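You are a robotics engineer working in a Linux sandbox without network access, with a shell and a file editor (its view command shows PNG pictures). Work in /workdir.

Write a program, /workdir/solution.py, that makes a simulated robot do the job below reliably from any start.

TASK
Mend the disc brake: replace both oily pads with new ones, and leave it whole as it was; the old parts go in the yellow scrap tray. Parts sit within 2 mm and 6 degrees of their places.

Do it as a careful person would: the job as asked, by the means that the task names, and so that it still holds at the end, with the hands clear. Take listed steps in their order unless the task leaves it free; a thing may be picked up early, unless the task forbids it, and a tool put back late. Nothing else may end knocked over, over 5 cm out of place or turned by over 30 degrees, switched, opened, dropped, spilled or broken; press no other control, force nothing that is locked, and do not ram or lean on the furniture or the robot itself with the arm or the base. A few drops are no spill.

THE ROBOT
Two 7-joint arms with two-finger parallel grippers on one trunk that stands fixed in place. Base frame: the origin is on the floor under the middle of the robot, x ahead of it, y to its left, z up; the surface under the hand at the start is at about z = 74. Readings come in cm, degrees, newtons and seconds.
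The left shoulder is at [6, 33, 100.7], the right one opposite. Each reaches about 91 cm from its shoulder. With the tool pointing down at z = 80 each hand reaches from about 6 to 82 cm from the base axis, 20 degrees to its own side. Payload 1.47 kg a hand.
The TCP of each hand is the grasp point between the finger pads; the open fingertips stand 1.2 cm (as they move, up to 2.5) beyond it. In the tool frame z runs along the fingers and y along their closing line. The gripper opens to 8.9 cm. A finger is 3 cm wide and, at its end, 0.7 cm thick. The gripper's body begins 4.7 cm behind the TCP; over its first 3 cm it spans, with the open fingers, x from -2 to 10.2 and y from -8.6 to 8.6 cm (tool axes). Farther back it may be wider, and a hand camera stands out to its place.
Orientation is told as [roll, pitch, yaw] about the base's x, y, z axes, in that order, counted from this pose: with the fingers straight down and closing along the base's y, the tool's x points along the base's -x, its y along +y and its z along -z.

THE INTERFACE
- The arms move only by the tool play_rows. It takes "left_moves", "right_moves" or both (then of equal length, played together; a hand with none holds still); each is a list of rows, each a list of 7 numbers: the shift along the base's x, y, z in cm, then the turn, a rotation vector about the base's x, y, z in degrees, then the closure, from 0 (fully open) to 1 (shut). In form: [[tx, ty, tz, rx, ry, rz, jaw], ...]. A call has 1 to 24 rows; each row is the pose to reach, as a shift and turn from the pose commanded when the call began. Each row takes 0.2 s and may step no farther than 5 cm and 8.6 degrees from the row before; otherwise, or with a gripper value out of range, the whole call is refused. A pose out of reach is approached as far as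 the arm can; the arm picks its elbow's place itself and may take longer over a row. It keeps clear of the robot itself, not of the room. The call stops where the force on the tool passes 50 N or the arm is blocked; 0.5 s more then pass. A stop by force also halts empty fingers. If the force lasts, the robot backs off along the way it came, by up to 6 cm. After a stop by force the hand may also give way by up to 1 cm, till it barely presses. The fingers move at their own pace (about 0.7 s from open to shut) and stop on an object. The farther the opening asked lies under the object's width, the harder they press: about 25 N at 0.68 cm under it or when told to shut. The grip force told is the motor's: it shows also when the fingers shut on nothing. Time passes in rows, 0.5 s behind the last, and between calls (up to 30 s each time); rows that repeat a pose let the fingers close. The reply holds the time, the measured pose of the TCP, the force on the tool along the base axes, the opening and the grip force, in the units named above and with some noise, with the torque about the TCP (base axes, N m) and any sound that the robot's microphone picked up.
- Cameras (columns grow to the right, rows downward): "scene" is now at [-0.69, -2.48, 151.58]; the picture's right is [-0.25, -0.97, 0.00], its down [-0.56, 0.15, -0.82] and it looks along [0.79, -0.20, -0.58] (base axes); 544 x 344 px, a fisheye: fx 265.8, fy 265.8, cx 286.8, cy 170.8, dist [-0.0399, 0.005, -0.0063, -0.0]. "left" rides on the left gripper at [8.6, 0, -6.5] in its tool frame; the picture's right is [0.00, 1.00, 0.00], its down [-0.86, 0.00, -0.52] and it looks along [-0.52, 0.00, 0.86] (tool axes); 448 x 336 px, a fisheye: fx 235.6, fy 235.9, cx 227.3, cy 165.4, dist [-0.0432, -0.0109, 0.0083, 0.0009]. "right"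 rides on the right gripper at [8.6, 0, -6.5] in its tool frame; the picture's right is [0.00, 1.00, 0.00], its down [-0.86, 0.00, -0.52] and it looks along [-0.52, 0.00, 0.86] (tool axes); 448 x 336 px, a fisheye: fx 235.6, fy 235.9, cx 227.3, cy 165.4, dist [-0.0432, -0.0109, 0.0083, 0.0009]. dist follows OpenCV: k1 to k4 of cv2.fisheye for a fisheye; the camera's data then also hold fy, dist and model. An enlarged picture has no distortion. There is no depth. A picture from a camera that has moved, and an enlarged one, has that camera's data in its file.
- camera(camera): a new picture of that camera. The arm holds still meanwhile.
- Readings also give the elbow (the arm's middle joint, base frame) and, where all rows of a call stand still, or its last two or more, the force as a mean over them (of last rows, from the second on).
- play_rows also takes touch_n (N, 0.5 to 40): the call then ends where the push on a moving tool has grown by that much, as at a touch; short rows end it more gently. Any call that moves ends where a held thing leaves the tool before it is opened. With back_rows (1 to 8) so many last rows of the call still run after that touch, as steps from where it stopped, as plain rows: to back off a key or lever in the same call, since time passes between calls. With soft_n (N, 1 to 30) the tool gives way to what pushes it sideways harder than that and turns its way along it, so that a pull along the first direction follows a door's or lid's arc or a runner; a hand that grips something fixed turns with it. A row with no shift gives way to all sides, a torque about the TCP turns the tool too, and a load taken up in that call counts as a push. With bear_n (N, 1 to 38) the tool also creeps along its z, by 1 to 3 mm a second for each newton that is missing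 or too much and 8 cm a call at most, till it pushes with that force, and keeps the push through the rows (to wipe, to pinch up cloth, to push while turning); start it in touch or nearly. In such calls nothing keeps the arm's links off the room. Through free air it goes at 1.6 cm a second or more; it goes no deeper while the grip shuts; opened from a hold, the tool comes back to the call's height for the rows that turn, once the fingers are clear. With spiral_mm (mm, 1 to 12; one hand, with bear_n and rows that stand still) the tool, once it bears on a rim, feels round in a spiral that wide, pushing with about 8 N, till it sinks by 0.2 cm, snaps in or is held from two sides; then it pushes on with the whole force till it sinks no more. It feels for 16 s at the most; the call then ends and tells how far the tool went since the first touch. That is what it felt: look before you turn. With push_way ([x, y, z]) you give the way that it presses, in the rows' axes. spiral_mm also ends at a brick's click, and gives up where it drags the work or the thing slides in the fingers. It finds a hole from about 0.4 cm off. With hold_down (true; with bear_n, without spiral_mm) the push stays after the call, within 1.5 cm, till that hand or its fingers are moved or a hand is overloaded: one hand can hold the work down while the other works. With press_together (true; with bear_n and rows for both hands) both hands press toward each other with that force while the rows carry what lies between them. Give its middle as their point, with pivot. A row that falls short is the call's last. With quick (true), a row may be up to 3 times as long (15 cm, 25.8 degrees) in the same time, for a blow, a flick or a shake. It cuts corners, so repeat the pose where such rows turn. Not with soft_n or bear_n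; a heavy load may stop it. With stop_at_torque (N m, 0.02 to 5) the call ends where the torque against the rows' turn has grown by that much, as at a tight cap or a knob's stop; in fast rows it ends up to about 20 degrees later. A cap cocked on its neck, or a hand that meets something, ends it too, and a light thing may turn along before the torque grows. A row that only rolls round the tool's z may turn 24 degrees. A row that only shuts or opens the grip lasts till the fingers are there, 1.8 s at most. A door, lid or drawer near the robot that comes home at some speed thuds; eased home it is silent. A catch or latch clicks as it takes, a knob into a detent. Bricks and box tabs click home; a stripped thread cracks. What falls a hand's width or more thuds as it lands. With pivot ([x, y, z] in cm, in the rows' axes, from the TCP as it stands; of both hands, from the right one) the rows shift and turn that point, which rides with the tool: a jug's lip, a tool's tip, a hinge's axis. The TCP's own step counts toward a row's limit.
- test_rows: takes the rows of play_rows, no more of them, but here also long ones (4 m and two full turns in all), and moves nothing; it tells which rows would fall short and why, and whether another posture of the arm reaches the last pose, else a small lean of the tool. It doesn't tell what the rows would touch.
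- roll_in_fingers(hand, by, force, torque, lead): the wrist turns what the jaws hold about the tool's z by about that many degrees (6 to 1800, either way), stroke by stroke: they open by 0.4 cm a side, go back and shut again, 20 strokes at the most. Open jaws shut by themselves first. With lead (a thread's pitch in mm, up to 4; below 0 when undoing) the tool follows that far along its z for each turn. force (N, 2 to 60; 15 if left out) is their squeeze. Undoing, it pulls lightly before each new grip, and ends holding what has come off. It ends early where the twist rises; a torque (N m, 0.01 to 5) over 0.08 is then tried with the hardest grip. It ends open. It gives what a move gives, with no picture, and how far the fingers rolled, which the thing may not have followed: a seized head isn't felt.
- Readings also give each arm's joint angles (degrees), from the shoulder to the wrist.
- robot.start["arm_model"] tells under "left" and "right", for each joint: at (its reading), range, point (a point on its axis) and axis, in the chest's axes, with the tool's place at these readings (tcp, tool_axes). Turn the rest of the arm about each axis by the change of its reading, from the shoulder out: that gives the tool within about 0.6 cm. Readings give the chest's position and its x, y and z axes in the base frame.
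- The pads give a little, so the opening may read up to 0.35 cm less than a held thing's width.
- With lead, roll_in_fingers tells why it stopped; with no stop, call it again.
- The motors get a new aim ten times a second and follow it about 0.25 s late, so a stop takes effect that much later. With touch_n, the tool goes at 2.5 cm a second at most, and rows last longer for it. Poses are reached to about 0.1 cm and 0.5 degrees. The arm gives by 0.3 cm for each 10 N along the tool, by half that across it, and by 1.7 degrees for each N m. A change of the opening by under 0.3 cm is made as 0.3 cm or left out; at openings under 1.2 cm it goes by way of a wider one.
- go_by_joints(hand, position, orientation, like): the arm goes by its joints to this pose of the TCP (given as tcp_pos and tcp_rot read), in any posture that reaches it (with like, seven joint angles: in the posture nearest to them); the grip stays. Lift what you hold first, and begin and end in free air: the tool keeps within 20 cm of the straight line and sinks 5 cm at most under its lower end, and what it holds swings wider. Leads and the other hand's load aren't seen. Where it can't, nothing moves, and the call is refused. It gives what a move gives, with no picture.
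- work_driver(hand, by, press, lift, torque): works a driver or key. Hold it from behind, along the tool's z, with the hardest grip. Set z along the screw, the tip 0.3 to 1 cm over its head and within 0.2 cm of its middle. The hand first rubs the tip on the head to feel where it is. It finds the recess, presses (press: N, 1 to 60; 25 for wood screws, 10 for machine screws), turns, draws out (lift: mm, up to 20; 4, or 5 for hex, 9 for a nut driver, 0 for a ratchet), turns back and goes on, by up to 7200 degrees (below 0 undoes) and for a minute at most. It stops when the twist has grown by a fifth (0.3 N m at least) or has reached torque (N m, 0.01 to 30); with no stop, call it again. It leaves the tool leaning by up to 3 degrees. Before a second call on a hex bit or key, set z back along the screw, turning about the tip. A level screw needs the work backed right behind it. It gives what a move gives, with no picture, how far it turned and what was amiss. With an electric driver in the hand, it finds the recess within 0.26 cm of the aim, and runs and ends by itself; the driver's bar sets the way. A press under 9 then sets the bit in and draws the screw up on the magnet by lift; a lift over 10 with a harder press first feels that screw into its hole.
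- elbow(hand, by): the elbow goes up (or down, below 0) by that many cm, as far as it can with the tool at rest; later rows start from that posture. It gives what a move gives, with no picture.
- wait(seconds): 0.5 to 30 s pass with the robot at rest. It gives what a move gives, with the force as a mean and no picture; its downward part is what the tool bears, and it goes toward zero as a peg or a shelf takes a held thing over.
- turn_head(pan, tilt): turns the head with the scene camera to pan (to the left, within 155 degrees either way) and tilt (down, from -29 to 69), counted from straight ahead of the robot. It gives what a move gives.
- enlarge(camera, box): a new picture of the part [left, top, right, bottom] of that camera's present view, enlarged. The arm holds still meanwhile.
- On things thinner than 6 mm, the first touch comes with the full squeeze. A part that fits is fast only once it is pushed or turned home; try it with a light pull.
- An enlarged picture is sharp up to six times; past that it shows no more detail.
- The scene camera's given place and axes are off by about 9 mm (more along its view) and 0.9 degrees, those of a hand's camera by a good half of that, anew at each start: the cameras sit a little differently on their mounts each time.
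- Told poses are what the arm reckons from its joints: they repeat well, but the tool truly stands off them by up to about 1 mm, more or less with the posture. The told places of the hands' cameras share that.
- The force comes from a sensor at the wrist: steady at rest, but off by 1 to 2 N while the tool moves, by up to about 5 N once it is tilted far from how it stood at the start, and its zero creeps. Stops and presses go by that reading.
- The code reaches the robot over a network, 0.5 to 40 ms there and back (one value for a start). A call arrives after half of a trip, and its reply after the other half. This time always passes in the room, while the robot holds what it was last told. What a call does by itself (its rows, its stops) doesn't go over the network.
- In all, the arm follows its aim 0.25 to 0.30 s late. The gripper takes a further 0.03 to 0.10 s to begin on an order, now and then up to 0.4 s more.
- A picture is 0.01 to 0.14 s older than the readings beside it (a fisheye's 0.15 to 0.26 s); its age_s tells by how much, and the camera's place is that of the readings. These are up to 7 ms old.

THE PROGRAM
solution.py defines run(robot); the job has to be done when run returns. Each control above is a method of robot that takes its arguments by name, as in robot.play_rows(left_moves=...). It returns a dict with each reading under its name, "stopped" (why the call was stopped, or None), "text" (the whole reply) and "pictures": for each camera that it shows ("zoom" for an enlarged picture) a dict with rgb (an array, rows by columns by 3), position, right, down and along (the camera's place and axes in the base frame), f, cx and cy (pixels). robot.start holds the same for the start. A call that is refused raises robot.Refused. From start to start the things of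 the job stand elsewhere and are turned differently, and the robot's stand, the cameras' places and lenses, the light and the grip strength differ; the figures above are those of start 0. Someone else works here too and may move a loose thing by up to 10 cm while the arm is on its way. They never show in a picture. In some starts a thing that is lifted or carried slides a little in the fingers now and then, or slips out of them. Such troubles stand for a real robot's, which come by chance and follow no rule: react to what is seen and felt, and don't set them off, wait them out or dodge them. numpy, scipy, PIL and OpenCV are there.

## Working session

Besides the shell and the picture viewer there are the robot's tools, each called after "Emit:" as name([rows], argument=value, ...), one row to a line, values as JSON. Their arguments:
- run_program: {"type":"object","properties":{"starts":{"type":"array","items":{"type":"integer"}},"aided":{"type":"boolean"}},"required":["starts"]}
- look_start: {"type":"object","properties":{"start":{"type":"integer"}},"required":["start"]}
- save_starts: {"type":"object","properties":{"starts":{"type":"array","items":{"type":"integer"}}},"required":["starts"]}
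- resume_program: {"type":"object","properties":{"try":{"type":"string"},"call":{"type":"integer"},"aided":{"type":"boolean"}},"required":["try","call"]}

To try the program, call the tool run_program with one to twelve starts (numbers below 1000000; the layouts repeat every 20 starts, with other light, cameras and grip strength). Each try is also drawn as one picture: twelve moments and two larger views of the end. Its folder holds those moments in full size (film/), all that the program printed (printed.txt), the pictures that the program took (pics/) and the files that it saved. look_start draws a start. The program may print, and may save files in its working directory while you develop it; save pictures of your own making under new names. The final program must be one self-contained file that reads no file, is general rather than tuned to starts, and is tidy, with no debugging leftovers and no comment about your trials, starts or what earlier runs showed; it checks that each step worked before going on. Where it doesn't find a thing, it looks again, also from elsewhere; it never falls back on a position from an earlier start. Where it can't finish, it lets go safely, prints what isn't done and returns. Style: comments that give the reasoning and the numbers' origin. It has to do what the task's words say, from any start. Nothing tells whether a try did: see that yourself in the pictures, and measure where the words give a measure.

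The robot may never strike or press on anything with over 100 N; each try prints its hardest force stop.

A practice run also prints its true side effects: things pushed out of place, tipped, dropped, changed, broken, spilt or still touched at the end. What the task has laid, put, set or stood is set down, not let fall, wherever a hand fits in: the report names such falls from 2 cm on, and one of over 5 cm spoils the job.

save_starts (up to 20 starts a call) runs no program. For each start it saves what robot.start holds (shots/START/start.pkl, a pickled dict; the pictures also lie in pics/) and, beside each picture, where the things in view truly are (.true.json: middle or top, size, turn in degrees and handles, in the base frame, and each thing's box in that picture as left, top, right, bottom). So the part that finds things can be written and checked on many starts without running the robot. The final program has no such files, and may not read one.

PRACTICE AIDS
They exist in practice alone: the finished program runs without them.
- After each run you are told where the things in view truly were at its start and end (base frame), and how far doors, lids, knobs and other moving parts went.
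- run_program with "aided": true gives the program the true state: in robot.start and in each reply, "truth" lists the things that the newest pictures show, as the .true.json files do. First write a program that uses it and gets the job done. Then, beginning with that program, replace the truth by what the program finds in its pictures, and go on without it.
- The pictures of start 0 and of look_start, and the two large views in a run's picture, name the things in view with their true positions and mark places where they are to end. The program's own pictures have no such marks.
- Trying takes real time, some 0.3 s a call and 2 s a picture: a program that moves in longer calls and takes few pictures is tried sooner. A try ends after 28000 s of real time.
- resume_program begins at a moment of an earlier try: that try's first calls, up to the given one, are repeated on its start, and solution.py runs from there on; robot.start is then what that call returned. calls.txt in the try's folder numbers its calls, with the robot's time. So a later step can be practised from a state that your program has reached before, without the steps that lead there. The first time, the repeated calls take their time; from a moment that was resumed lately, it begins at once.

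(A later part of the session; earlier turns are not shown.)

View /workdir/pics/m.png

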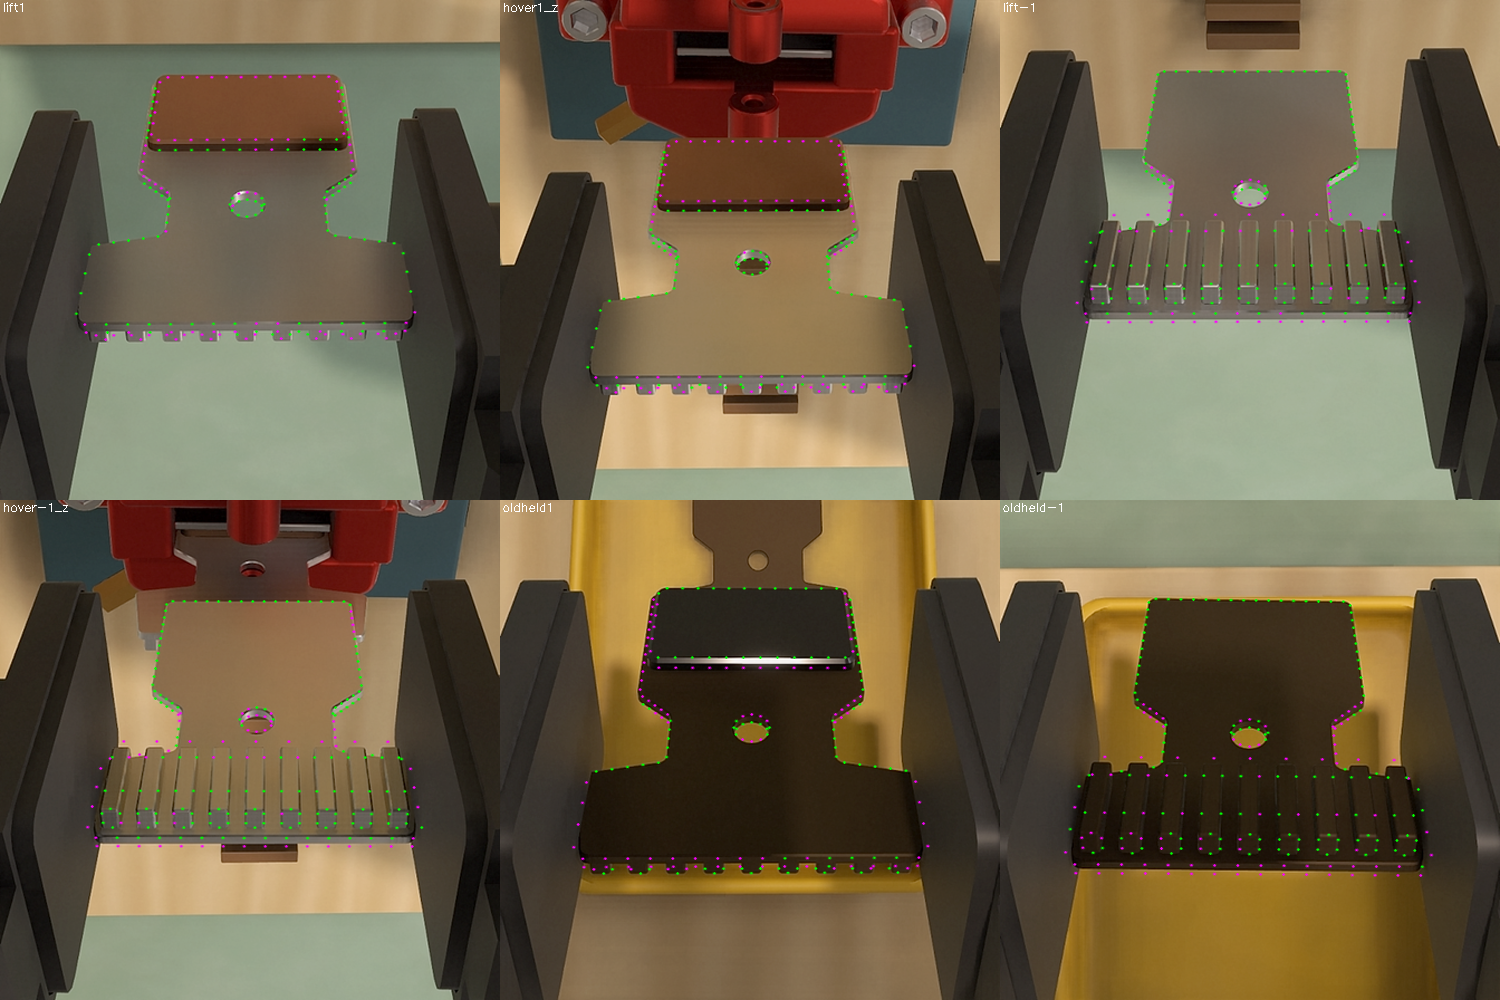

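```bash
cd /workdir; ls; ls src dev; ls runs | tail -50; cat src/a_geom.py src/c_view.py
```

```text
dev
pics
runs
shots
solution.py
src
start0
dev:
base.py
cal.py
e1.py
e2.py
e3.py
e4.py
e5.py
e6.py
e7.py
e8.py
e9.py
ik.py
ik2.py
lib.py
mont.py
mounts.pkl
pads.pkl
show.py
t1.py
t2.py
t3.py
v1.py
v2.py
v3.py
v4.py
v5.py
v6.py

src:
a_geom.py
c_view.py
d_plate.py
e_pad.py
002_start1
003_start0
004_start0
005_start0
006_start0
007_start0
008_start0
009_start1
009_start11
009_start12
009_start13
009_start17
009_start2
009_start26
009_start3
009_start4
009_start47
009_start5
009_start9
010_start0
011_start11
011_start17
012_start11
012_start17
013_start11
013_start17
014_start11
014_start17
014_start31
014_start51
015_start20
015_start21
015_start23
015_start24
015_start28
015_start29
015_start32
015_start33
015_start34
015_start35
015_start37
015_start39
016_start11
016_start20
016_start21
016_start23
import cv2
import numpy as np
from scipy.ndimage import map_coordinates
from scipy.optimize import least_squares
from scipy.spatial.transform import Rotation

X, Y, Z = np.eye(3)


def turn(axis, degrees=1.0):
    """Rotation matrix (or a stack of them) for the rotation vector axis * degrees."""
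    return Rotation.from_rotvec(np.multiply.outer(degrees, axis), degrees=True).as_matrix()


def rotvec(axes):
    return Rotation.from_matrix(axes).as_rotvec(degrees=True)


def unit(v):
    return v / np.maximum(np.linalg.norm(v, axis=-1, keepdims=True), 1e-9)


def grid(*ranges):
    """Every combination of the given values, one per row."""
    return np.stack(np.meshgrid(*ranges, indexing="ij"), -1).reshape(-1, len(ranges)).astype(float)


def span(half, step):
    n = round(half / step)
    return np.arange(-n, n + 1) * step


class Pose:
    """A frame: its origin and its axes (as columns), told in the parent frame."""

    def __init__(self, at=(0, 0, 0), axes=np.eye(3)):
        self.at, self.axes = np.array(at, float), np.array(axes, float)

    def __call__(self, points):
        return np.asarray(points, float) @ self.axes.T + self.at

    def __mul__(self, other):
        return Pose(self(other.at), self.axes @ other.axes)

    def inverse(self):
        return Pose(-self.axes.T @ self.at, self.axes.T)

    def local(self, points):
        return (np.asarray(points, float) - self.at) @ self.axes

    def shifted(self, by):
        return Pose(self.at + by, self.axes)

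    def nudged(self, six):
        """Shifted by six[:3] and turned by the rotation vector six[3:], both in its own axes."""
        return self * Pose(six[:3], turn(six[3:]))
FAINT_EDGE = 0.02       # change of log brightness per pixel; about three times the grain


class View:
    """An enlarged (hence undistorted) picture and where it was taken from."""

    def __init__(self, picture, mount=np.zeros(6)):
        self.rgb = picture["rgb"].astype(np.float32)
        self.size = np.array(self.rgb.shape[1::-1])
        self.focal = picture["f"]
        self.centre = np.array([picture["cx"], picture["cy"]])
        u, _, vt = np.linalg.svd(np.column_stack([picture[k] for k in ("right", "down", "along")]))
        self.told = Pose(picture["position"], u @ vt)
        self.camera = self.told.nudged(mount)
        self._layers = {}

    def pixels(self, points, camera=None):
        p = (camera or self.camera).local(points)
        return self.centre + self.focal * p[..., :2] / np.maximum(p[..., 2:], 1.0)

    def inside(self, pixels, margin=2):
        return ((pixels >= margin) & (pixels < self.size - 1 - margin)).all(-1)

    def scale(self, point):
        """Pixels per cm at that point."""
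        return self.focal / np.linalg.norm(point - self.camera.at)

    def layer(self, name, blur=1.0):
        """One colour measure of the picture, as rows x columns x channels.

        They are logarithms or ratios, so that a shadow or a dim start does not weaken an edge;
        the 12 grey levels added keep the grain of the darkest parts from blowing up."""
        key = name, round(blur, 1)
        if key not in self._layers:
            r, g, b = np.log(cv2.GaussianBlur(self.rgb, (0, 0), max(blur, 0.6)) + 12).transpose(2, 0, 1)
            self._layers[key] = np.dstack({
                "warm": [r - b],                              # wood is warm, the plate and steel are not
                "red": [r - g],
                "yellow": [g - b],
                "wood": [np.exp(r) / 100 - 0.6 * np.exp(b) / 100],   # bright and warm
                "any": [(r + g + b) / 3, r - b, r - g],       # for an edge of unknown colours
            }[name])
        return self._layers[key]

    def read(self, name, points, blur=1.0):
        """That measure where the points show (nearest pixel); NaN outside the picture."""
        px = np.rint(self.pixels(points)).astype(np.int32)
        values = self.layer(name, blur)[np.clip(px[..., 1], 0, self.size[1] - 1), np.clip(px[..., 0], 0, self.size[0] - 1)]
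        values[~self.inside(px, 0)] = np.nan
        return values

    def edge_maps(self, slack):
        """For eight directions: how clearly an edge runs that way within slack pixels (-1 to 1)."""
        key = "edges", int(round(slack))
        if key not in self._layers:
            layer = self.layer("any", 1.0 + 0.15 * key[1])
            dy, dx = np.gradient(layer, axis=(0, 1))
            across = [np.tanh(np.linalg.norm(dy * np.cos(a) - dx * np.sin(a), axis=-1) / FAINT_EDGE) for a in np.arange(8) * np.pi / 8]
            maps = np.array([across[k] * (across[k] - across[k - 4]) for k in range(8)], np.float32)
            near = cv2.getStructuringElement(cv2.MORPH_ELLIPSE, (key[1] // 2 * 2 + 1,) * 2)
            maps = [cv2.GaussianBlur(cv2.dilate(m, near), (0, 0), 0.5 + key[1] / 3) for m in maps]
            self._layers[key] = np.pad(maps, ((0, 0), (1, 1), (1, 1)))
        return self._layers[key]

    def edge_score(self, points, along, shifts, slack):
        """For each shift of the model: the mean evidence for its edges, to within slack cm."""
        maps = self.edge_maps(slack * self.scale(points.mean(0) + shifts.mean(0)))
        middle = points + shifts.mean(0)
        run = self.pixels(middle + 0.02 * along) - self.pixels(middle)
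        way = np.rint(np.arctan2(run[:, 1], run[:, 0]) * 8 / np.pi).astype(int) % 8
        p = self.camera.local(points).astype(np.float32) + (shifts @ self.camera.axes).astype(np.float32)[:, None]
        column, row = (np.clip(p[..., k] * np.float32(self.focal) / np.maximum(p[..., 2], 1) + np.float32(self.centre[k] + 1.5),
                               0, self.size[k] + 1).astype(np.int32) for k in (0, 1))
        return maps[way, row, column].mean(1)

    def find_edges(self, name, pixels, normals, reach, signed):
        """Along each normal, the offset (within +-reach pixels) and the strength of the best edge."""
        steps = span(reach + 1, 0.5)
        along = normals[:, ::-1] * [1, -1]
        line = (pixels[:, None, None] + steps[:, None, None] * normals[:, None, None]
                + np.array([-1.5, 0, 1.5])[:, None] * along[:, None, None])
        layer = self.layer(name)
        profile = np.stack([map_coordinates(layer[..., c], [line[..., 1], line[..., 0]], order=1, mode="nearest").mean(2)
                            for c in range(layer.shape[2])], -1)
        slope = np.gradient(profile, 0.5, axis=1)
        slope = slope[..., 0] if signed else np.linalg.norm(slope, axis=-1)
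        # of two edges of like strength the nearer one is the more likely
        k = np.clip((slope * (1 - 0.5 * (steps / (reach + 1)) ** 2)).argmax(1), 1, len(steps) - 2)
        a, b, c = (slope[np.arange(len(k)), k + d] for d in (-1, 0, 1))
        peak = np.clip(0.25 * (a - c) / np.minimum(a - 2 * b + c, -1e-9), -0.5, 0.5)
        return steps[k] + peak, b


def fit_edges(views, model, guess, spread, layer, reaches, faint, signed=False, start=None):
    """Moves a model's edges onto the pictures' edges.

    model(x, i) gives the camera pose, points and outward directions across the edges for view i;
    spread is how far each number may plausibly be from its guess; reaches (cm) narrow round by round.
    Returns the numbers and, per view, which points have an edge within a pixel of them."""
    x = np.array(guess if start is None else start, float)
    for reach in reaches:
        marks = []
        for i, view in enumerate(views):
            camera, points, along, out = model(x, i)
            px = view.pixels(points, camera)
            normal = unit(view.pixels(points + 0.02 * along, camera) - px)[:, ::-1] * [1, -1]
            if signed:
                normal *= np.sign(((view.pixels(points + 0.02 * out, camera) - px) * normal).sum(1))[:, None]
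            reach_px = max(2.0, reach * view.scale(points.mean(0)))
            offset, strength = view.find_edges(layer, px, normal, reach_px, signed)
            weight = view.inside(px, 4) * np.clip(strength / faint - 0.5, 0, 1)
            marks.append((px + offset[:, None] * normal, normal, weight, max(0.5, reach_px / 5)))

        def misses(x):
            return [((view.pixels(*model(x, i)[1::-1]) - m[0]) * m[1]).sum(1) for i, (view, m) in enumerate(zip(views, marks))]

        for _ in range(3):      # reweighted least squares with Cauchy weights
            weights = [m[2] / np.hypot(m[3], miss) for m, miss in zip(marks, misses(x))]
            x = least_squares(lambda x: np.concatenate([w * miss for w, miss in zip(weights, misses(x))] + [(x - guess) / spread]),
                              x, x_scale=spread, max_nfev=3).x
    return x, [(m[2] > 0.3) & (abs(miss) < 1.2) for m, miss in zip(marks, misses(x))]
```

```bash
cd /workdir; cat src/d_plate.py src/e_pad.py dev/lib.py
```

```text
PLATE_HALF, PLATE_THICK = 6.0, 1.0


def upright(x, y, z, yaw):
    return Pose([x, y, z], turn(Z, yaw))


def box_rim(half_x, half_y, count, corner):
    """Points round a level rectangle, with the directions along and out of its sides."""
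    rows = []
    for out, half, length in ((X, half_x, half_y), (-X, half_x, half_y), (Y, half_y, half_x), (-Y, half_y, half_x)):
        along = np.cross(Z, out)
        rows += [(half * out + s * along, along, out) for s in np.linspace(corner - length, length - corner, count)]
    return tuple(np.array(column) for column in zip(*rows))


def box_outline(rim, height, eye):
    """The outline of a box as seen from eye: where a side wall shows, its lower edge."""
    points, along, out = rim
    return points - np.outer(((eye - points) * out).sum(1) > 0, height * Z), along, out


def clean_sides(eye):
    """The plate's upper edges whose wall is hidden; a wall in view mirrors the wood and blurs the outline."""
    keep = ((eye - PLATE_RIM[0]) * PLATE_RIM[2]).sum(1) < 0.3
    return [part[keep] for part in PLATE_RIM]


PLATE_RIM = box_rim(PLATE_HALF, PLATE_HALF, 24, 0.6)


def search_box(view, layer, sign, rim, height, near, reach, yaws):
    """The level pose near the given one at which the box's outline has the most contrast."""
    points, _, out = box_outline([part[::2] for part in rim], height, near.local(view.camera.at))
    shifts = grid(span(reach, 0.4), span(reach, 0.4), [0])[:, None]
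    blur = 0.15 * view.scale(near.at)
    best = -1, near
    for yaw in yaws:
        pose = Pose(near.at, near.axes @ turn(Z, yaw))
        outer, inner = (view.read(layer, pose(points + side * out) + shifts, blur)[..., 0] for side in (0.45, -0.45))
        score = np.nan_to_num(np.clip(sign * (outer - inner) / 0.3, -0.5, 1)).mean(1)
        if score.max() > best[0]:
            best = score.max(), pose.shifted(shifts[score.argmax(), 0])
    return best


def level_nudge(pose, x):
    return pose * upright(*x)


def fit_plate(view, near, reach=1.2):
    score, pose = search_box(view, "warm", 1, PLATE_RIM, PLATE_THICK, near, reach, span(3 * reach + 3, 3))
    points, along, out = clean_sides(pose.local(view.camera.at))

    def model(x, _):
        p = level_nudge(pose, x)
        return view.camera, p(points), along @ p.axes.T, out @ p.axes.T

    x, (hits,) = fit_edges([view], model, np.zeros(4), np.array([1, 1, 0.02, 5]), "wood", (0.5, 0.2, 0.08), 0.03, True)
    return level_nudge(pose, x), hits.reshape(-1, 24).mean(1), score


def calibrate(views, near):
    """The plate's pose and the camera's offset on its mount, from views of the plate."""
    rough = [search_box(view, "warm", 1, PLATE_RIM, PLATE_THICK, near, 3.2, span(6, 3))[1] for view in views]
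    outlines = [clean_sides(pose.local(view.told.at)) for view, pose in zip(views, rough)]

    def model(x, i):
        # x: plate (4), mount (6), and per view how far the arm stood off its told place (3)
        plate = level_nudge(near, x[:4])
        points, along, out = outlines[i]
        camera = views[i].told.nudged(x[4:10]).shifted(x[10 + 3 * i:13 + 3 * i])
        return camera, plate(points), along @ plate.axes.T, out @ plate.axes.T

    def off_rough(x):
        return np.concatenate([(view.pixels(*model(x, i)[1::-1]) - view.pixels(rough[i](outlines[i][0]), view.told))[::12].ravel() / 8
                               for i, view in enumerate(views)] + [x / spread])

    spread = np.r_[3, 3, 2, 10, [0.6] * 6, [0.05] * 3 * len(views)]
    x = least_squares(off_rough, np.zeros(len(spread)), loss="soft_l1", x_scale=spread).x
    x, hits = fit_edges(views, model, np.zeros(len(spread)), spread, "wood", (0.7, 0.3, 0.12, 0.08), 0.03, True, start=x)
    return level_nudge(near, x[:4]), x[4:10], [h.mean() for h in hits]
SH = dict(body=1.57, foot=-2.8, sh0=-0.62, sh1=-0.2, neck=1.1, n1=0.58, head=2.07, h0=0.75, top=2.0, t=0.075,
          pitch=0.44, fw=0.11, fd=0.41, f0=0.75, f1=1.85, lw=1.47, l0=-2.75, l1=-1.15, ld=0.275, hole=0.24)


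def segments(corners, step, margin=0.08):
    points, along = [], []
    for a, b in corners:
        a, b = np.array(a, float), np.array(b, float)
        n = step if isinstance(step, int) else max(1, round(np.linalg.norm(b - a) / step))
        points += [a + (b - a) * (k + 0.5) / n for k in range(n)]
        along += [unit(b - a)] * n
    return np.array(points), np.array(along)


def pad_edges(d=SH):
    half = [(0, d['foot']), (d['body'], d['foot']), (d['body'], d['sh0']), (d['neck'], d['sh1']), (d['neck'], d['n1']),
            (d['head'], d['h0']), (d['head'], d['top']), (0, d['top'])]
    parts = []
    for s in (-1, 1):
        for w in (-d['t'], d['t']):
            for (a, b), n in zip(zip(half, half[1:]), (8, 12, 5, 5, 5, 4, 8)):
                parts.append(segments([((s * a[0], w, a[1]), (s * b[0], w, b[1]))], n))
        lin = [(0, d['l0']), (d['lw'], d['l0']), (d['lw'], d['l1']), (0, d['l1'])]
        parts.append(segments([((s * a[0], -d['ld'], a[1]), (s * b[0], -d['ld'], b[1])) for a, b in zip(lin, lin[1:])], 6))
        parts.append(segments([((0, -d['t'], d['l1']), (s * d['lw'], -d['t'], d['l1']))], 6))
    for w in (-d['t'], d['t']):
        a = np.arange(12) * np.pi / 6
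        parts.append((np.c_[d['hole'] * np.cos(a), 0 * a + w, d['hole'] * np.sin(a)], np.c_[-np.sin(a), 0 * a, np.cos(a)]))
    for k in range(-4, 5):
        u = k * d['pitch']
        for s in (-1, 1):
            e = u + s * d['fw']
            parts.append(segments([((e, d['fd'], d['f0']), (e, d['fd'], d['f1'])), ((e, d['t'], d['f1']), (e, d['fd'], d['f1']))], 2))
        parts.append(segments([((u - d['fw'], w, v), (u + d['fw'], w, v)) for w, v in ((d['fd'], d['f1']), (d['fd'], d['f0']), (d['t'], d['f1']))], 1))
    return np.concatenate([p[0] for p in parts]), np.concatenate([p[1] for p in parts])


def in_pad(p, d=SH):
    u, w, v = abs(p[..., 0]), p[..., 1], p[..., 2]
    width = np.interp(v, [d['foot'], d['sh0'], d['sh1'], d['n1'], d['h0'], d['top']], [d['body'], d['body'], d['neck'], d['neck'], d['head'], d['head']], 0, 0)
    plate = (abs(w) < d['t']) & (u < width) & (np.hypot(u, v) > d['hole'])
    lining = (w < 0) & (w > -d['ld']) & (u < d['lw']) & (v > d['l0']) & (v < d['l1'])
    fins = (w > 0) & (w < d['fd']) & (v > d['f0']) & (v < d['f1']) & (u < 4.5 * d['pitch']) & (abs(u - d['pitch'] * np.rint(u / d['pitch'])) < d['fw'])
    return plate | lining | fins


PAD_EDGES = pad_edges()


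def pad_shows(eye):
    points = PAD_EDGES[0]
    return ~in_pad(points[:, None] + unit(eye - points)[:, None] * np.geomspace(0.02, 2.5, 40)[:, None]).any(1)


def search_pad(views, poses, shifts, slack, keep=None):
    found = []
    for pose in poses:
        score = 0
        for view in views:
            shows = pad_shows(pose.local(view.camera.at - shifts.mean(0)))
            if keep is not None:
                shows &= keep
            score = score + view.edge_score(pose(PAD_EDGES[0][shows]), PAD_EDGES[1][shows] @ pose.axes.T, shifts, slack) / len(views)
        found.append((score.max(), pose.shifted(shifts[score.argmax()])))
    return sorted(found, key=lambda f: -f[0])


def fit_pad(views, pose, spread, keep=None):
    shows = [pad_shows(pose.local(view.camera.at)) & (True if keep is None else keep) for view in views]

    def model(x, i):
        p = pose.nudged(x)
        return views[i].camera, p(PAD_EDGES[0][shows[i]]), PAD_EDGES[1][shows[i]] @ p.axes.T, None

    x, hits = fit_edges(views, model, np.zeros(6), np.array(spread, float), "any", (0.1, 0.06, 0.04), FAINT_EDGE)
    return pose.nudged(x), shows, hits
import glob,pickle,sys,time
for f in sorted(glob.glob('/workdir/src/[a-h]_*.py')): exec(compile(open(f).read(),f,'exec'))
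np.set_printoptions(suppress=True,linewidth=170,precision=3)
def load(run,n): return pickle.load(open(f'/workdir/runs/{run}/{n}.pkl','rb'))
def truth(p,name): return [t for t in p['truth'] if t['name']==name]
RUNS=[r.split('/')[-1] for r in sorted(glob.glob('/workdir/runs/01[45]_*'))]
def yawof(p): return np.degrees(np.arctan2(p.axes[1,0],p.axes[0,0]))
def tile(ims,cols,name='/workdir/pics/m.png'):
    H=max(i.shape[0] for i in ims);W=max(i.shape[1] for i in ims)
    M=np.zeros((-(-len(ims)//cols)*H,cols*W,3),np.uint8)
    for k,i in enumerate(ims): M[k//cols*H:k//cols*H+i.shape[0],k%cols*W:k%cols*W+i.shape[1]]=i
    cv2.imwrite(name,M)
def draw(view,pts=None,hits=None,size=None,label='',gain=1.3):
    im=(255*(view.rgb[:,:,::-1]/255)**(1/gain)).astype(np.uint8).copy(); k=1 if size is None else size/im.shape[1]
    im=cv2.resize(im,None,fx=k,fy=k,interpolation=cv2.INTER_AREA if k<1 else cv2.INTER_CUBIC)
    if pts is not None:
        for i,u in enumerate(view.pixels(pts)): cv2.circle(im,tuple(np.int32(((u+.5)*k-.5)*16)),12,(0,255,0) if hits is None or hits[i] else (255,0,255),-1,cv2.LINE_AA,4)
    cv2.putText(im,label,(2,11),0,.4,(255,255,255),1); return im
```

```bash
cd /workdir; cat dev/e8.py
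```

```text
import numpy as np, cv2, pickle
from scipy.spatial.transform import Rotation as Rot
R0=np.diag([-1.,1.,-1.])
def ori(roll=0,pitch=0,yaw=0): return Rot.from_euler('xyz',[roll,pitch,yaw],degrees=True).as_matrix()@R0
def rot(a,d): return Rot.from_euler(a,d,degrees=True).as_matrix()
def lookpose(target,dist,yaw,elev):
    R=ori(0,31.1-elev,yaw); return np.array(target)-dist*(R@[-.517,0,.856])-R@[8.6,0,-6.5],R
from scipy.optimize import least_squares
def fk(m,q):
    R=np.eye(3); t=np.zeros(3)
    for a,p,dq in zip(m['axis'],m['point'],np.array(q)-m['at']):
        Q=Rot.from_rotvec(np.array(a)/np.linalg.norm(a)*dq,degrees=True).as_matrix(); t=R@(p-Q@p)+t; R=R@Q
    return R@m['tcp']+t+[0,0,100.71],R@np.array(m['tool_axes']).T
def nat(m,p,R):
    lo,hi=np.array(m['range']).T; sy=m['point'][0][1]
    az=np.degrees(np.arctan2(np.sign(sy)*(sy-p[1]),p[0]-6))
    q0=np.array([az+20,20,-25,100,0,70,-60.]); w=np.array([1,0,2,0,1,0,.3])*1e-3
    def res(q):
        a,B=fk(m,q); return np.r_[a-p,Rot.from_matrix(B@R.T).as_rotvec(degrees=True)*.3,(q-q0)*w]
    return least_squares(res,q0,bounds=(lo+12,hi-12),max_nfev=60).x
def run(robot):
    out=open('log.txt','w',buffering=1)
    def log(*a): print(*a,file=out)
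    S=dict(last=robot.start,jaw=dict(left=0.,right=0.),held={},prev={},n=0)
    def pose(h): return np.array(S['last'][h+'_tcp_pos']),ori(*S['last'][h+'_tcp_rot'])
    def things(n): return [t for t in S['last']['truth'] if t['name']==n]
    def watch(tag):
        for h,n in S['held'].items():
            p,R=pose(h); c=things(n)
            if not c: continue
            t=min(c,key=lambda t:np.linalg.norm(t['centre']-p-R[:,2]*2.5))
            rel=R.T@(t['centre']-p); old=S['prev'].get(h)
            if old is None or np.abs(rel-old).max()>.2:
                log('  HELD' if old is None else '  SLIP',tag,S['last']['time_s'],h,n,rel.round(2),t['tilt'],'w',S['last'][h+'_width']); S['prev'][h]=rel
        for n in ('brake caliper','yellow scrap tray'):
            c=things(n)
            if c:
                v=np.r_[c[0]['centre'],c[0]['yaw']/10]
                if n in S['prev'] and np.abs(v-S['prev'][n]).max()>.15: log('  MOVED',tag,n,(v-S['prev'][n]).round(2))
                S['prev'][n]=v
    def shift(h,d=(0,0,0),rv=(0,0,0),w=None,step=3.5,hold=0,tag='',say=False,**kw):
        if w is not None: S['jaw'][h]=float(np.clip(1-w/8.9,0,1))
        d=np.array(d,float); rv=np.array(rv,float)
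        n=max(1,int(np.ceil(np.linalg.norm(d)/step)),int(np.ceil(np.linalg.norm(rv)/8)))
        rows=[[*map(float,np.r_[d,rv]*min(1,(i+1)/n)),S['jaw'][h]] for i in range(n+hold)]
        l=S['last']=robot.play_rows(**{h+'_moves':rows},**kw)
        ex=[x for x in l['text'].split('\n') if not x.startswith(('left_','right_','chest','time_s','head pan','truth','left joints','right joints','stopped in'))]
        if say or ex or (l['stopped'] and 'asked' not in l['stopped']): log(tag,h[0],l[h+'_tcp_pos'],'F',l[h+'_force'],'w',l[h+'_width'],'g',l[h+'_grasp_force'],(l['stopped'] or '')[:200 if 'asked' not in (l['stopped'] or '') else 14],ex or '')
        if 'out of reach' in l['text'] or 'blocked' in l['text']: raise RuntimeError('reach '+tag)
        watch(tag)
        if 'left the tool' in l['text']: print('DROP',tag,l['time_s']); raise SystemExit
    def go(h,p,R=None,**kw):
        q,Q=pose(h); R=Q if R is None else R
        shift(h,p-q,Rot.from_matrix(R@Q.T).as_rotvec(degrees=True),**kw)
    def snap(c,P,rad,name):
        if c=='scene': box=[102,2,442,342]
        else:
            p,R=pose(c); A=R@np.array([[0,1,0],[-.856,0,-.517],[-.517,0,.856]]).T; v=A.T@(P-p-R@[8.6,0,-6.5]); r=np.hypot(*v[:2])
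            u=np.array([224,168])+233*v[:2]/r*np.arctan2(r,v[2]); half=min(166,max(38,233*np.arctan(rad/np.linalg.norm(v))))
            u=np.clip(u,half,[448-half,336-half]); box=[int(x) for x in np.r_[u-half,u+half]]
        r=robot.enlarge(camera=c,box=box); S['last']={**S['last'],**r}; watch('look')
        z=dict(r['pictures']['zoom']); z.update(hand=c,truth=r['truth'],state={k:v for k,v in S['last'].items() if k.startswith(('left_','right_'))})
        pickle.dump(z,open(name+'.pkl','wb'))
    def centre(n): return np.array(things(n)[0]['centre'])*[1,1,0]
    RR=ori(0,0,-90); RL=ori(0,0,90)
    def J(h,tag): log(' J',tag,h[0],np.int32(S['last'][h+'_joint angles']))
    def station(h,p,R,tag=''):
        q=nat(robot.start['arm_model'][h],np.array(p,float),R); t0=S['last']['time_s']; q0=np.int32(S['last'][h+'_joint angles'])
        S['last']=robot.go_by_joints(hand=h,position=[float(x) for x in p],orientation=[float(x) for x in Rot.from_matrix(R@R0).as_euler('xyz',degrees=True)],like=[float(x) for x in q])
        log('station',tag,h[0],q0,'->',np.int32(S['last'][h+'_joint angles']),'dq %.0f'%abs(q-S['last'][h+'_joint angles']).max(),'err',(pose(h)[0]-p).round(2),S['last']['stopped'] or '','%.1fs'%(S['last']['time_s']-t0)); watch(tag)
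    station('left',[40,34,104],ori(0,0,45)); station('right',[40,-34,104],ori(0,0,-45))
    robot.turn_head(pan=0,tilt=55); snap('scene',0,0,'scene'); C=centre('brake caliper')
    for h,s in (('right',-1),('left',1)):
        for i,(yaw,pitch,ty) in enumerate([(90,0,0),(20,0,0),(160,0,0),(90,0,-18),(90,22,0)]):
            R=rot('y',ty)@ori(0,pitch,s*yaw); p=C+[0,0,76]-24*(R@[-.45,0,.893])-R@[8.6,0,-6.5]
            if i==0: station(h,p+[0,0,6],R,'cal'); go(h,p,R,hold=1)
            else: station(h,p,R,f'cal{i}'); shift(h)
            snap(h,C+[0,0,76],10.5,f'{h}{i}')
        if h=='right': go(h,C+[-5,-25,98],RR)
    go('left',*lookpose(C+[0,14,77],24,90,9),hold=1); snap('left',C+[0,14,77],14,'stands')
    RH=rot('y',-30)@ori(0,0,45); K=centre('brake caliper'); off=RH@[1.35,0,2.4]
    shift('left',w=0); station('left',K+[-5,5,90]-off,RH,'prehold'); shift('left'); snap('left',K+[0,0,76],10.5,'prehold'); K=centre('brake caliper')
    go('left',K+[-4.6,3.5,77]-off,RH); go('left',K+[-4.6,3.5,75.5]-off,RH,touch_n=3,tag='touch',say=True)
    shift('left',bear_n=20,hold_down=True,push_way=[0,0,-1],hold=3,tag='hold',say=True); J('left','hold')
    RP=rot('x',25)@RR; RF=rot('y',30)@RP
    go('right',C+[0,-3.5,89]-RP@[.95,0,1.95],RP,w=2.4,hold=1); snap('right',C+[0,0,76],10.5,'prepin'); snap('right',C+[0,-1,82.3],4,'prepin_z'); C=centre('brake caliper')
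    H=C+[0,-2.25,82.32]
    go('right',H-RP@[.95,0,1.95+1.5],RP); go('right',H-RP@[.95,0,1.95],RP,touch_n=6)
    shift('right',w=0,tag='grip pin',say=True); J('right','grip')
    shift('right',[0,-1.45,0],step=.4,tag='pull1',say=True,hold=2); shift('right',w=2.2); snap('right',C+[0,-2,82.3],4,'pin_half0'); H=np.array(things('pad pin')[0]['centre'])+[0,-1.8,0]; log('head',H-C,things('pad pin')[0]['tilt'])
    go('right',H-RF@[.7,0,1.65],RF,touch_n=5,tag='roll',say=True); go('right',H-RF@[.7,0,1.65],RF)
    shift('right',w=0,tag='regrip',say=True); S['held']['right']='pad pin'
    shift('right',[0,-3.6,0],step=.6,tag='pull2'); snap('right',C+[0,-4,82.3],3.2,'pin_out'); J('right','out')
    go('right',pose('right')[0]+[0,-2,3],RF,tag='pin up')
    go('right',C+[-8,-34,86],RP,tag='park'); J('right','park'); shift('left',[0,0,2]); shift('left',[-1,3,13],w=5.2)
    station('left',C+[0,-1,95],RL,'old')
    for side,fy in ((-1,-4.6),(1,0.1)):
        go('left',C+[0,side*.455-1,91],RL,w=5.2,hold=1); snap('left',C+[0,0,76],10.5,f'old{side}'); snap('left',C+[0,0,83],4,f'old{side}_z'); C=centre('brake caliper')
        go('left',C+[0,side*.455-1,84.5],RL,step=2)
        shift('left',w=0,tag='grip old',say=True); S['held']['left']='oily pad'; S['prev'].pop('left',0); J('left','old')
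        shift('left',[0,0,6],step=1.5,tag='lift old')
        Rt=ori(0,45,90); off=Rt@[-1,0,5.0]; T=centre('yellow scrap tray')
        go('left',T+[0,fy,83]-off,Rt,tag='carry old',hold=1); snap('left',T+[0,0,76],9,f'tray{side}');snap('left',T+[0,fy+1.5,84.5],3.3,f'oldheld{side}'); T=centre('yellow scrap tray')
        go('left',T+[0,fy,76.5]-off,Rt,tag='lower old')
        go('left',T+[0,fy,75.1]-off,Rt,touch_n=2.5,tag='down'); J('left','tray')
        del S['held']['left']; shift('left',w=4.8)
        shift('left',[0,0,11]); log('  laid',[(t['centre'],t['tilt']) for t in things('oily pad')])
    snap('left',T+[0,0,76],9,'tray_end')
    for side,sy in ((1,17),(-1,11)):
        station('left',C+[0,sy,93],RL,'new'); go('left',C+[0,sy,87],RL,w=5.2,hold=1); snap('left',C+[0,sy,77.5],4.5,f'new{side}'); C=centre('brake caliper')
        t=min(things('new silver pad'),key=lambda t:np.linalg.norm(t['centre']-C-[0,sy,77]))
        P=np.array(t['centre'])*[1,1,0]+[0,-side*.07,0]; e=0 if side==1 else -1
        go('left',P+[0,e,85],RL); go('left',P+[0,e,79.9],RL,step=2)
        shift('left',w=0,tag='grip new',say=True); S['held']['left']='new silver pad'; S['prev'].pop('left',0); snap('left',P+[0,0,77.7],3.3,f'grip{side}')
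        shift('left',[0,0,3],step=1,tag='lift new'); shift('left',[0,0,7.6],tag='lift new',hold=1); snap('left',P+[0,0,88.3],3.3,f'lift{side}')
        go('left',C+[0,side*.25+e,90.5],RL,tag='carry new'); go('left',C+[0,side*.25+e,89.2],RL,tag='carry new',hold=1); snap('left',C+[0,0,76],10.5,f'hover{side}'); snap('left',C+[0,0,86.2],3.6,f'hover{side}_z'); C=centre('brake caliper')
        t=max(things('new silver pad'),key=lambda t:t['centre'][2]); rel=t['centre']-pose('left')[0]+[0,-side*.07,0]
        go('left',C+[0,side*.25,84.3]-rel,RL,touch_n=3,tag='enter')
        go('left',C+[0,side*.5,84.3]-rel,RL,tag='side',hold=1); snap('left',C+[0,0,83.3],3.6,f'enter{side}')
        go('left',C+[0,side*.5,81.7]-rel,RL,touch_n=5,tag='seat',say=True); log('torque',S['last']['left_ft_torque']); J('left','seat')
        del S['held']['left']; shift('left',w=5.0); shift('left',[0,0,6.5],hold=1); snap('left',C+[0,0,76],10.5,f'seated{side}'); snap('left',C+[0,0,83],4,f'seated{side}_z'); log('  seated',[((t['centre']-C).round(2).tolist(),t['tilt']) for t in things('new silver pad')])
    shift('left',w=0); station('left',C+[-11.5,2.5,94],ori(0,0,40),'sideview'); go('left',C+[-11.5,2.5,87.5],hold=1)
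    go('right',C+[0,-12,87],RF,tag='back'); go('right',C+[0,-6.9,82.32]-RF@[.7,0,1.65],RF,hold=1,tag='front'); J('right','front')
    snap('right',C+[0,0,76],10.5,'pinR'); snap('right',C+[0,-4,82.3],3.2,'pinR_z'); snap('left',C+[0,0,77],10,'pinL'); snap('left',C+[0,-4,82.3],4,'pinL_z'); C=centre('brake caliper')
    rel=things('pad pin')[0]['centre']-pose('right')[0]
    go('right',C+[0,-.37-4.0,82.32]-rel,RF,tag='front')
    for k in range(4):
        togo=-1.75-(things('pad pin')[0]['centre']-centre('brake caliper'))[1]
        if togo<.1: break
        shift('right',[0,togo,0],touch_n=5,step=.3,tag='in1',say=True); shift('right',hold=1,tag='rest',say=True)
    log('pin',(things('pad pin')[0]['centre']-centre('brake caliper')).round(2))
    del S['held']['right']; shift('right',w=2.2); shift('right',RF@[0,0,-3]); snap('left',C+[0,-2,82.3],4,'pin_half'); log('pin',(things('pad pin')[0]['centre']-centre('brake caliper')).round(2))
    go('left',C+[-8,28,98],ori(0,0,60))
    go('right',C+[0,-2,93],RR,w=8.0); RQ=ori(0,0,0); station('right',C+[0,-.9,92],RQ,'pliers'); shift('right'); snap('right',C+[0,0,76],10.5,'pliers'); snap('right',C+[0,-1,82.3],4.5,'pliers_z'); C=centre('brake caliper')
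    go('right',C+[0,-.8,86.5],RQ); go('right',C+[0,-.8,82.5],RQ,touch_n=5)
    shift('right',w=6.6,tag='near',say=True); shift('right',[0,.5,0],w=0,step=.25,hold=3,tag='squeeze',say=True); shift('right',hold=2,tag='squeezed',say=True)
    shift('right',w=6.8); shift('right',[0,0,10],hold=1); snap('right',C+[0,0,76],10.5,'end'); snap('right',C+[0,-1,82.3],4,'end_z')
    print('END pin',(things('pad pin')[0]['centre']-centre('brake caliper')).round(2))
```

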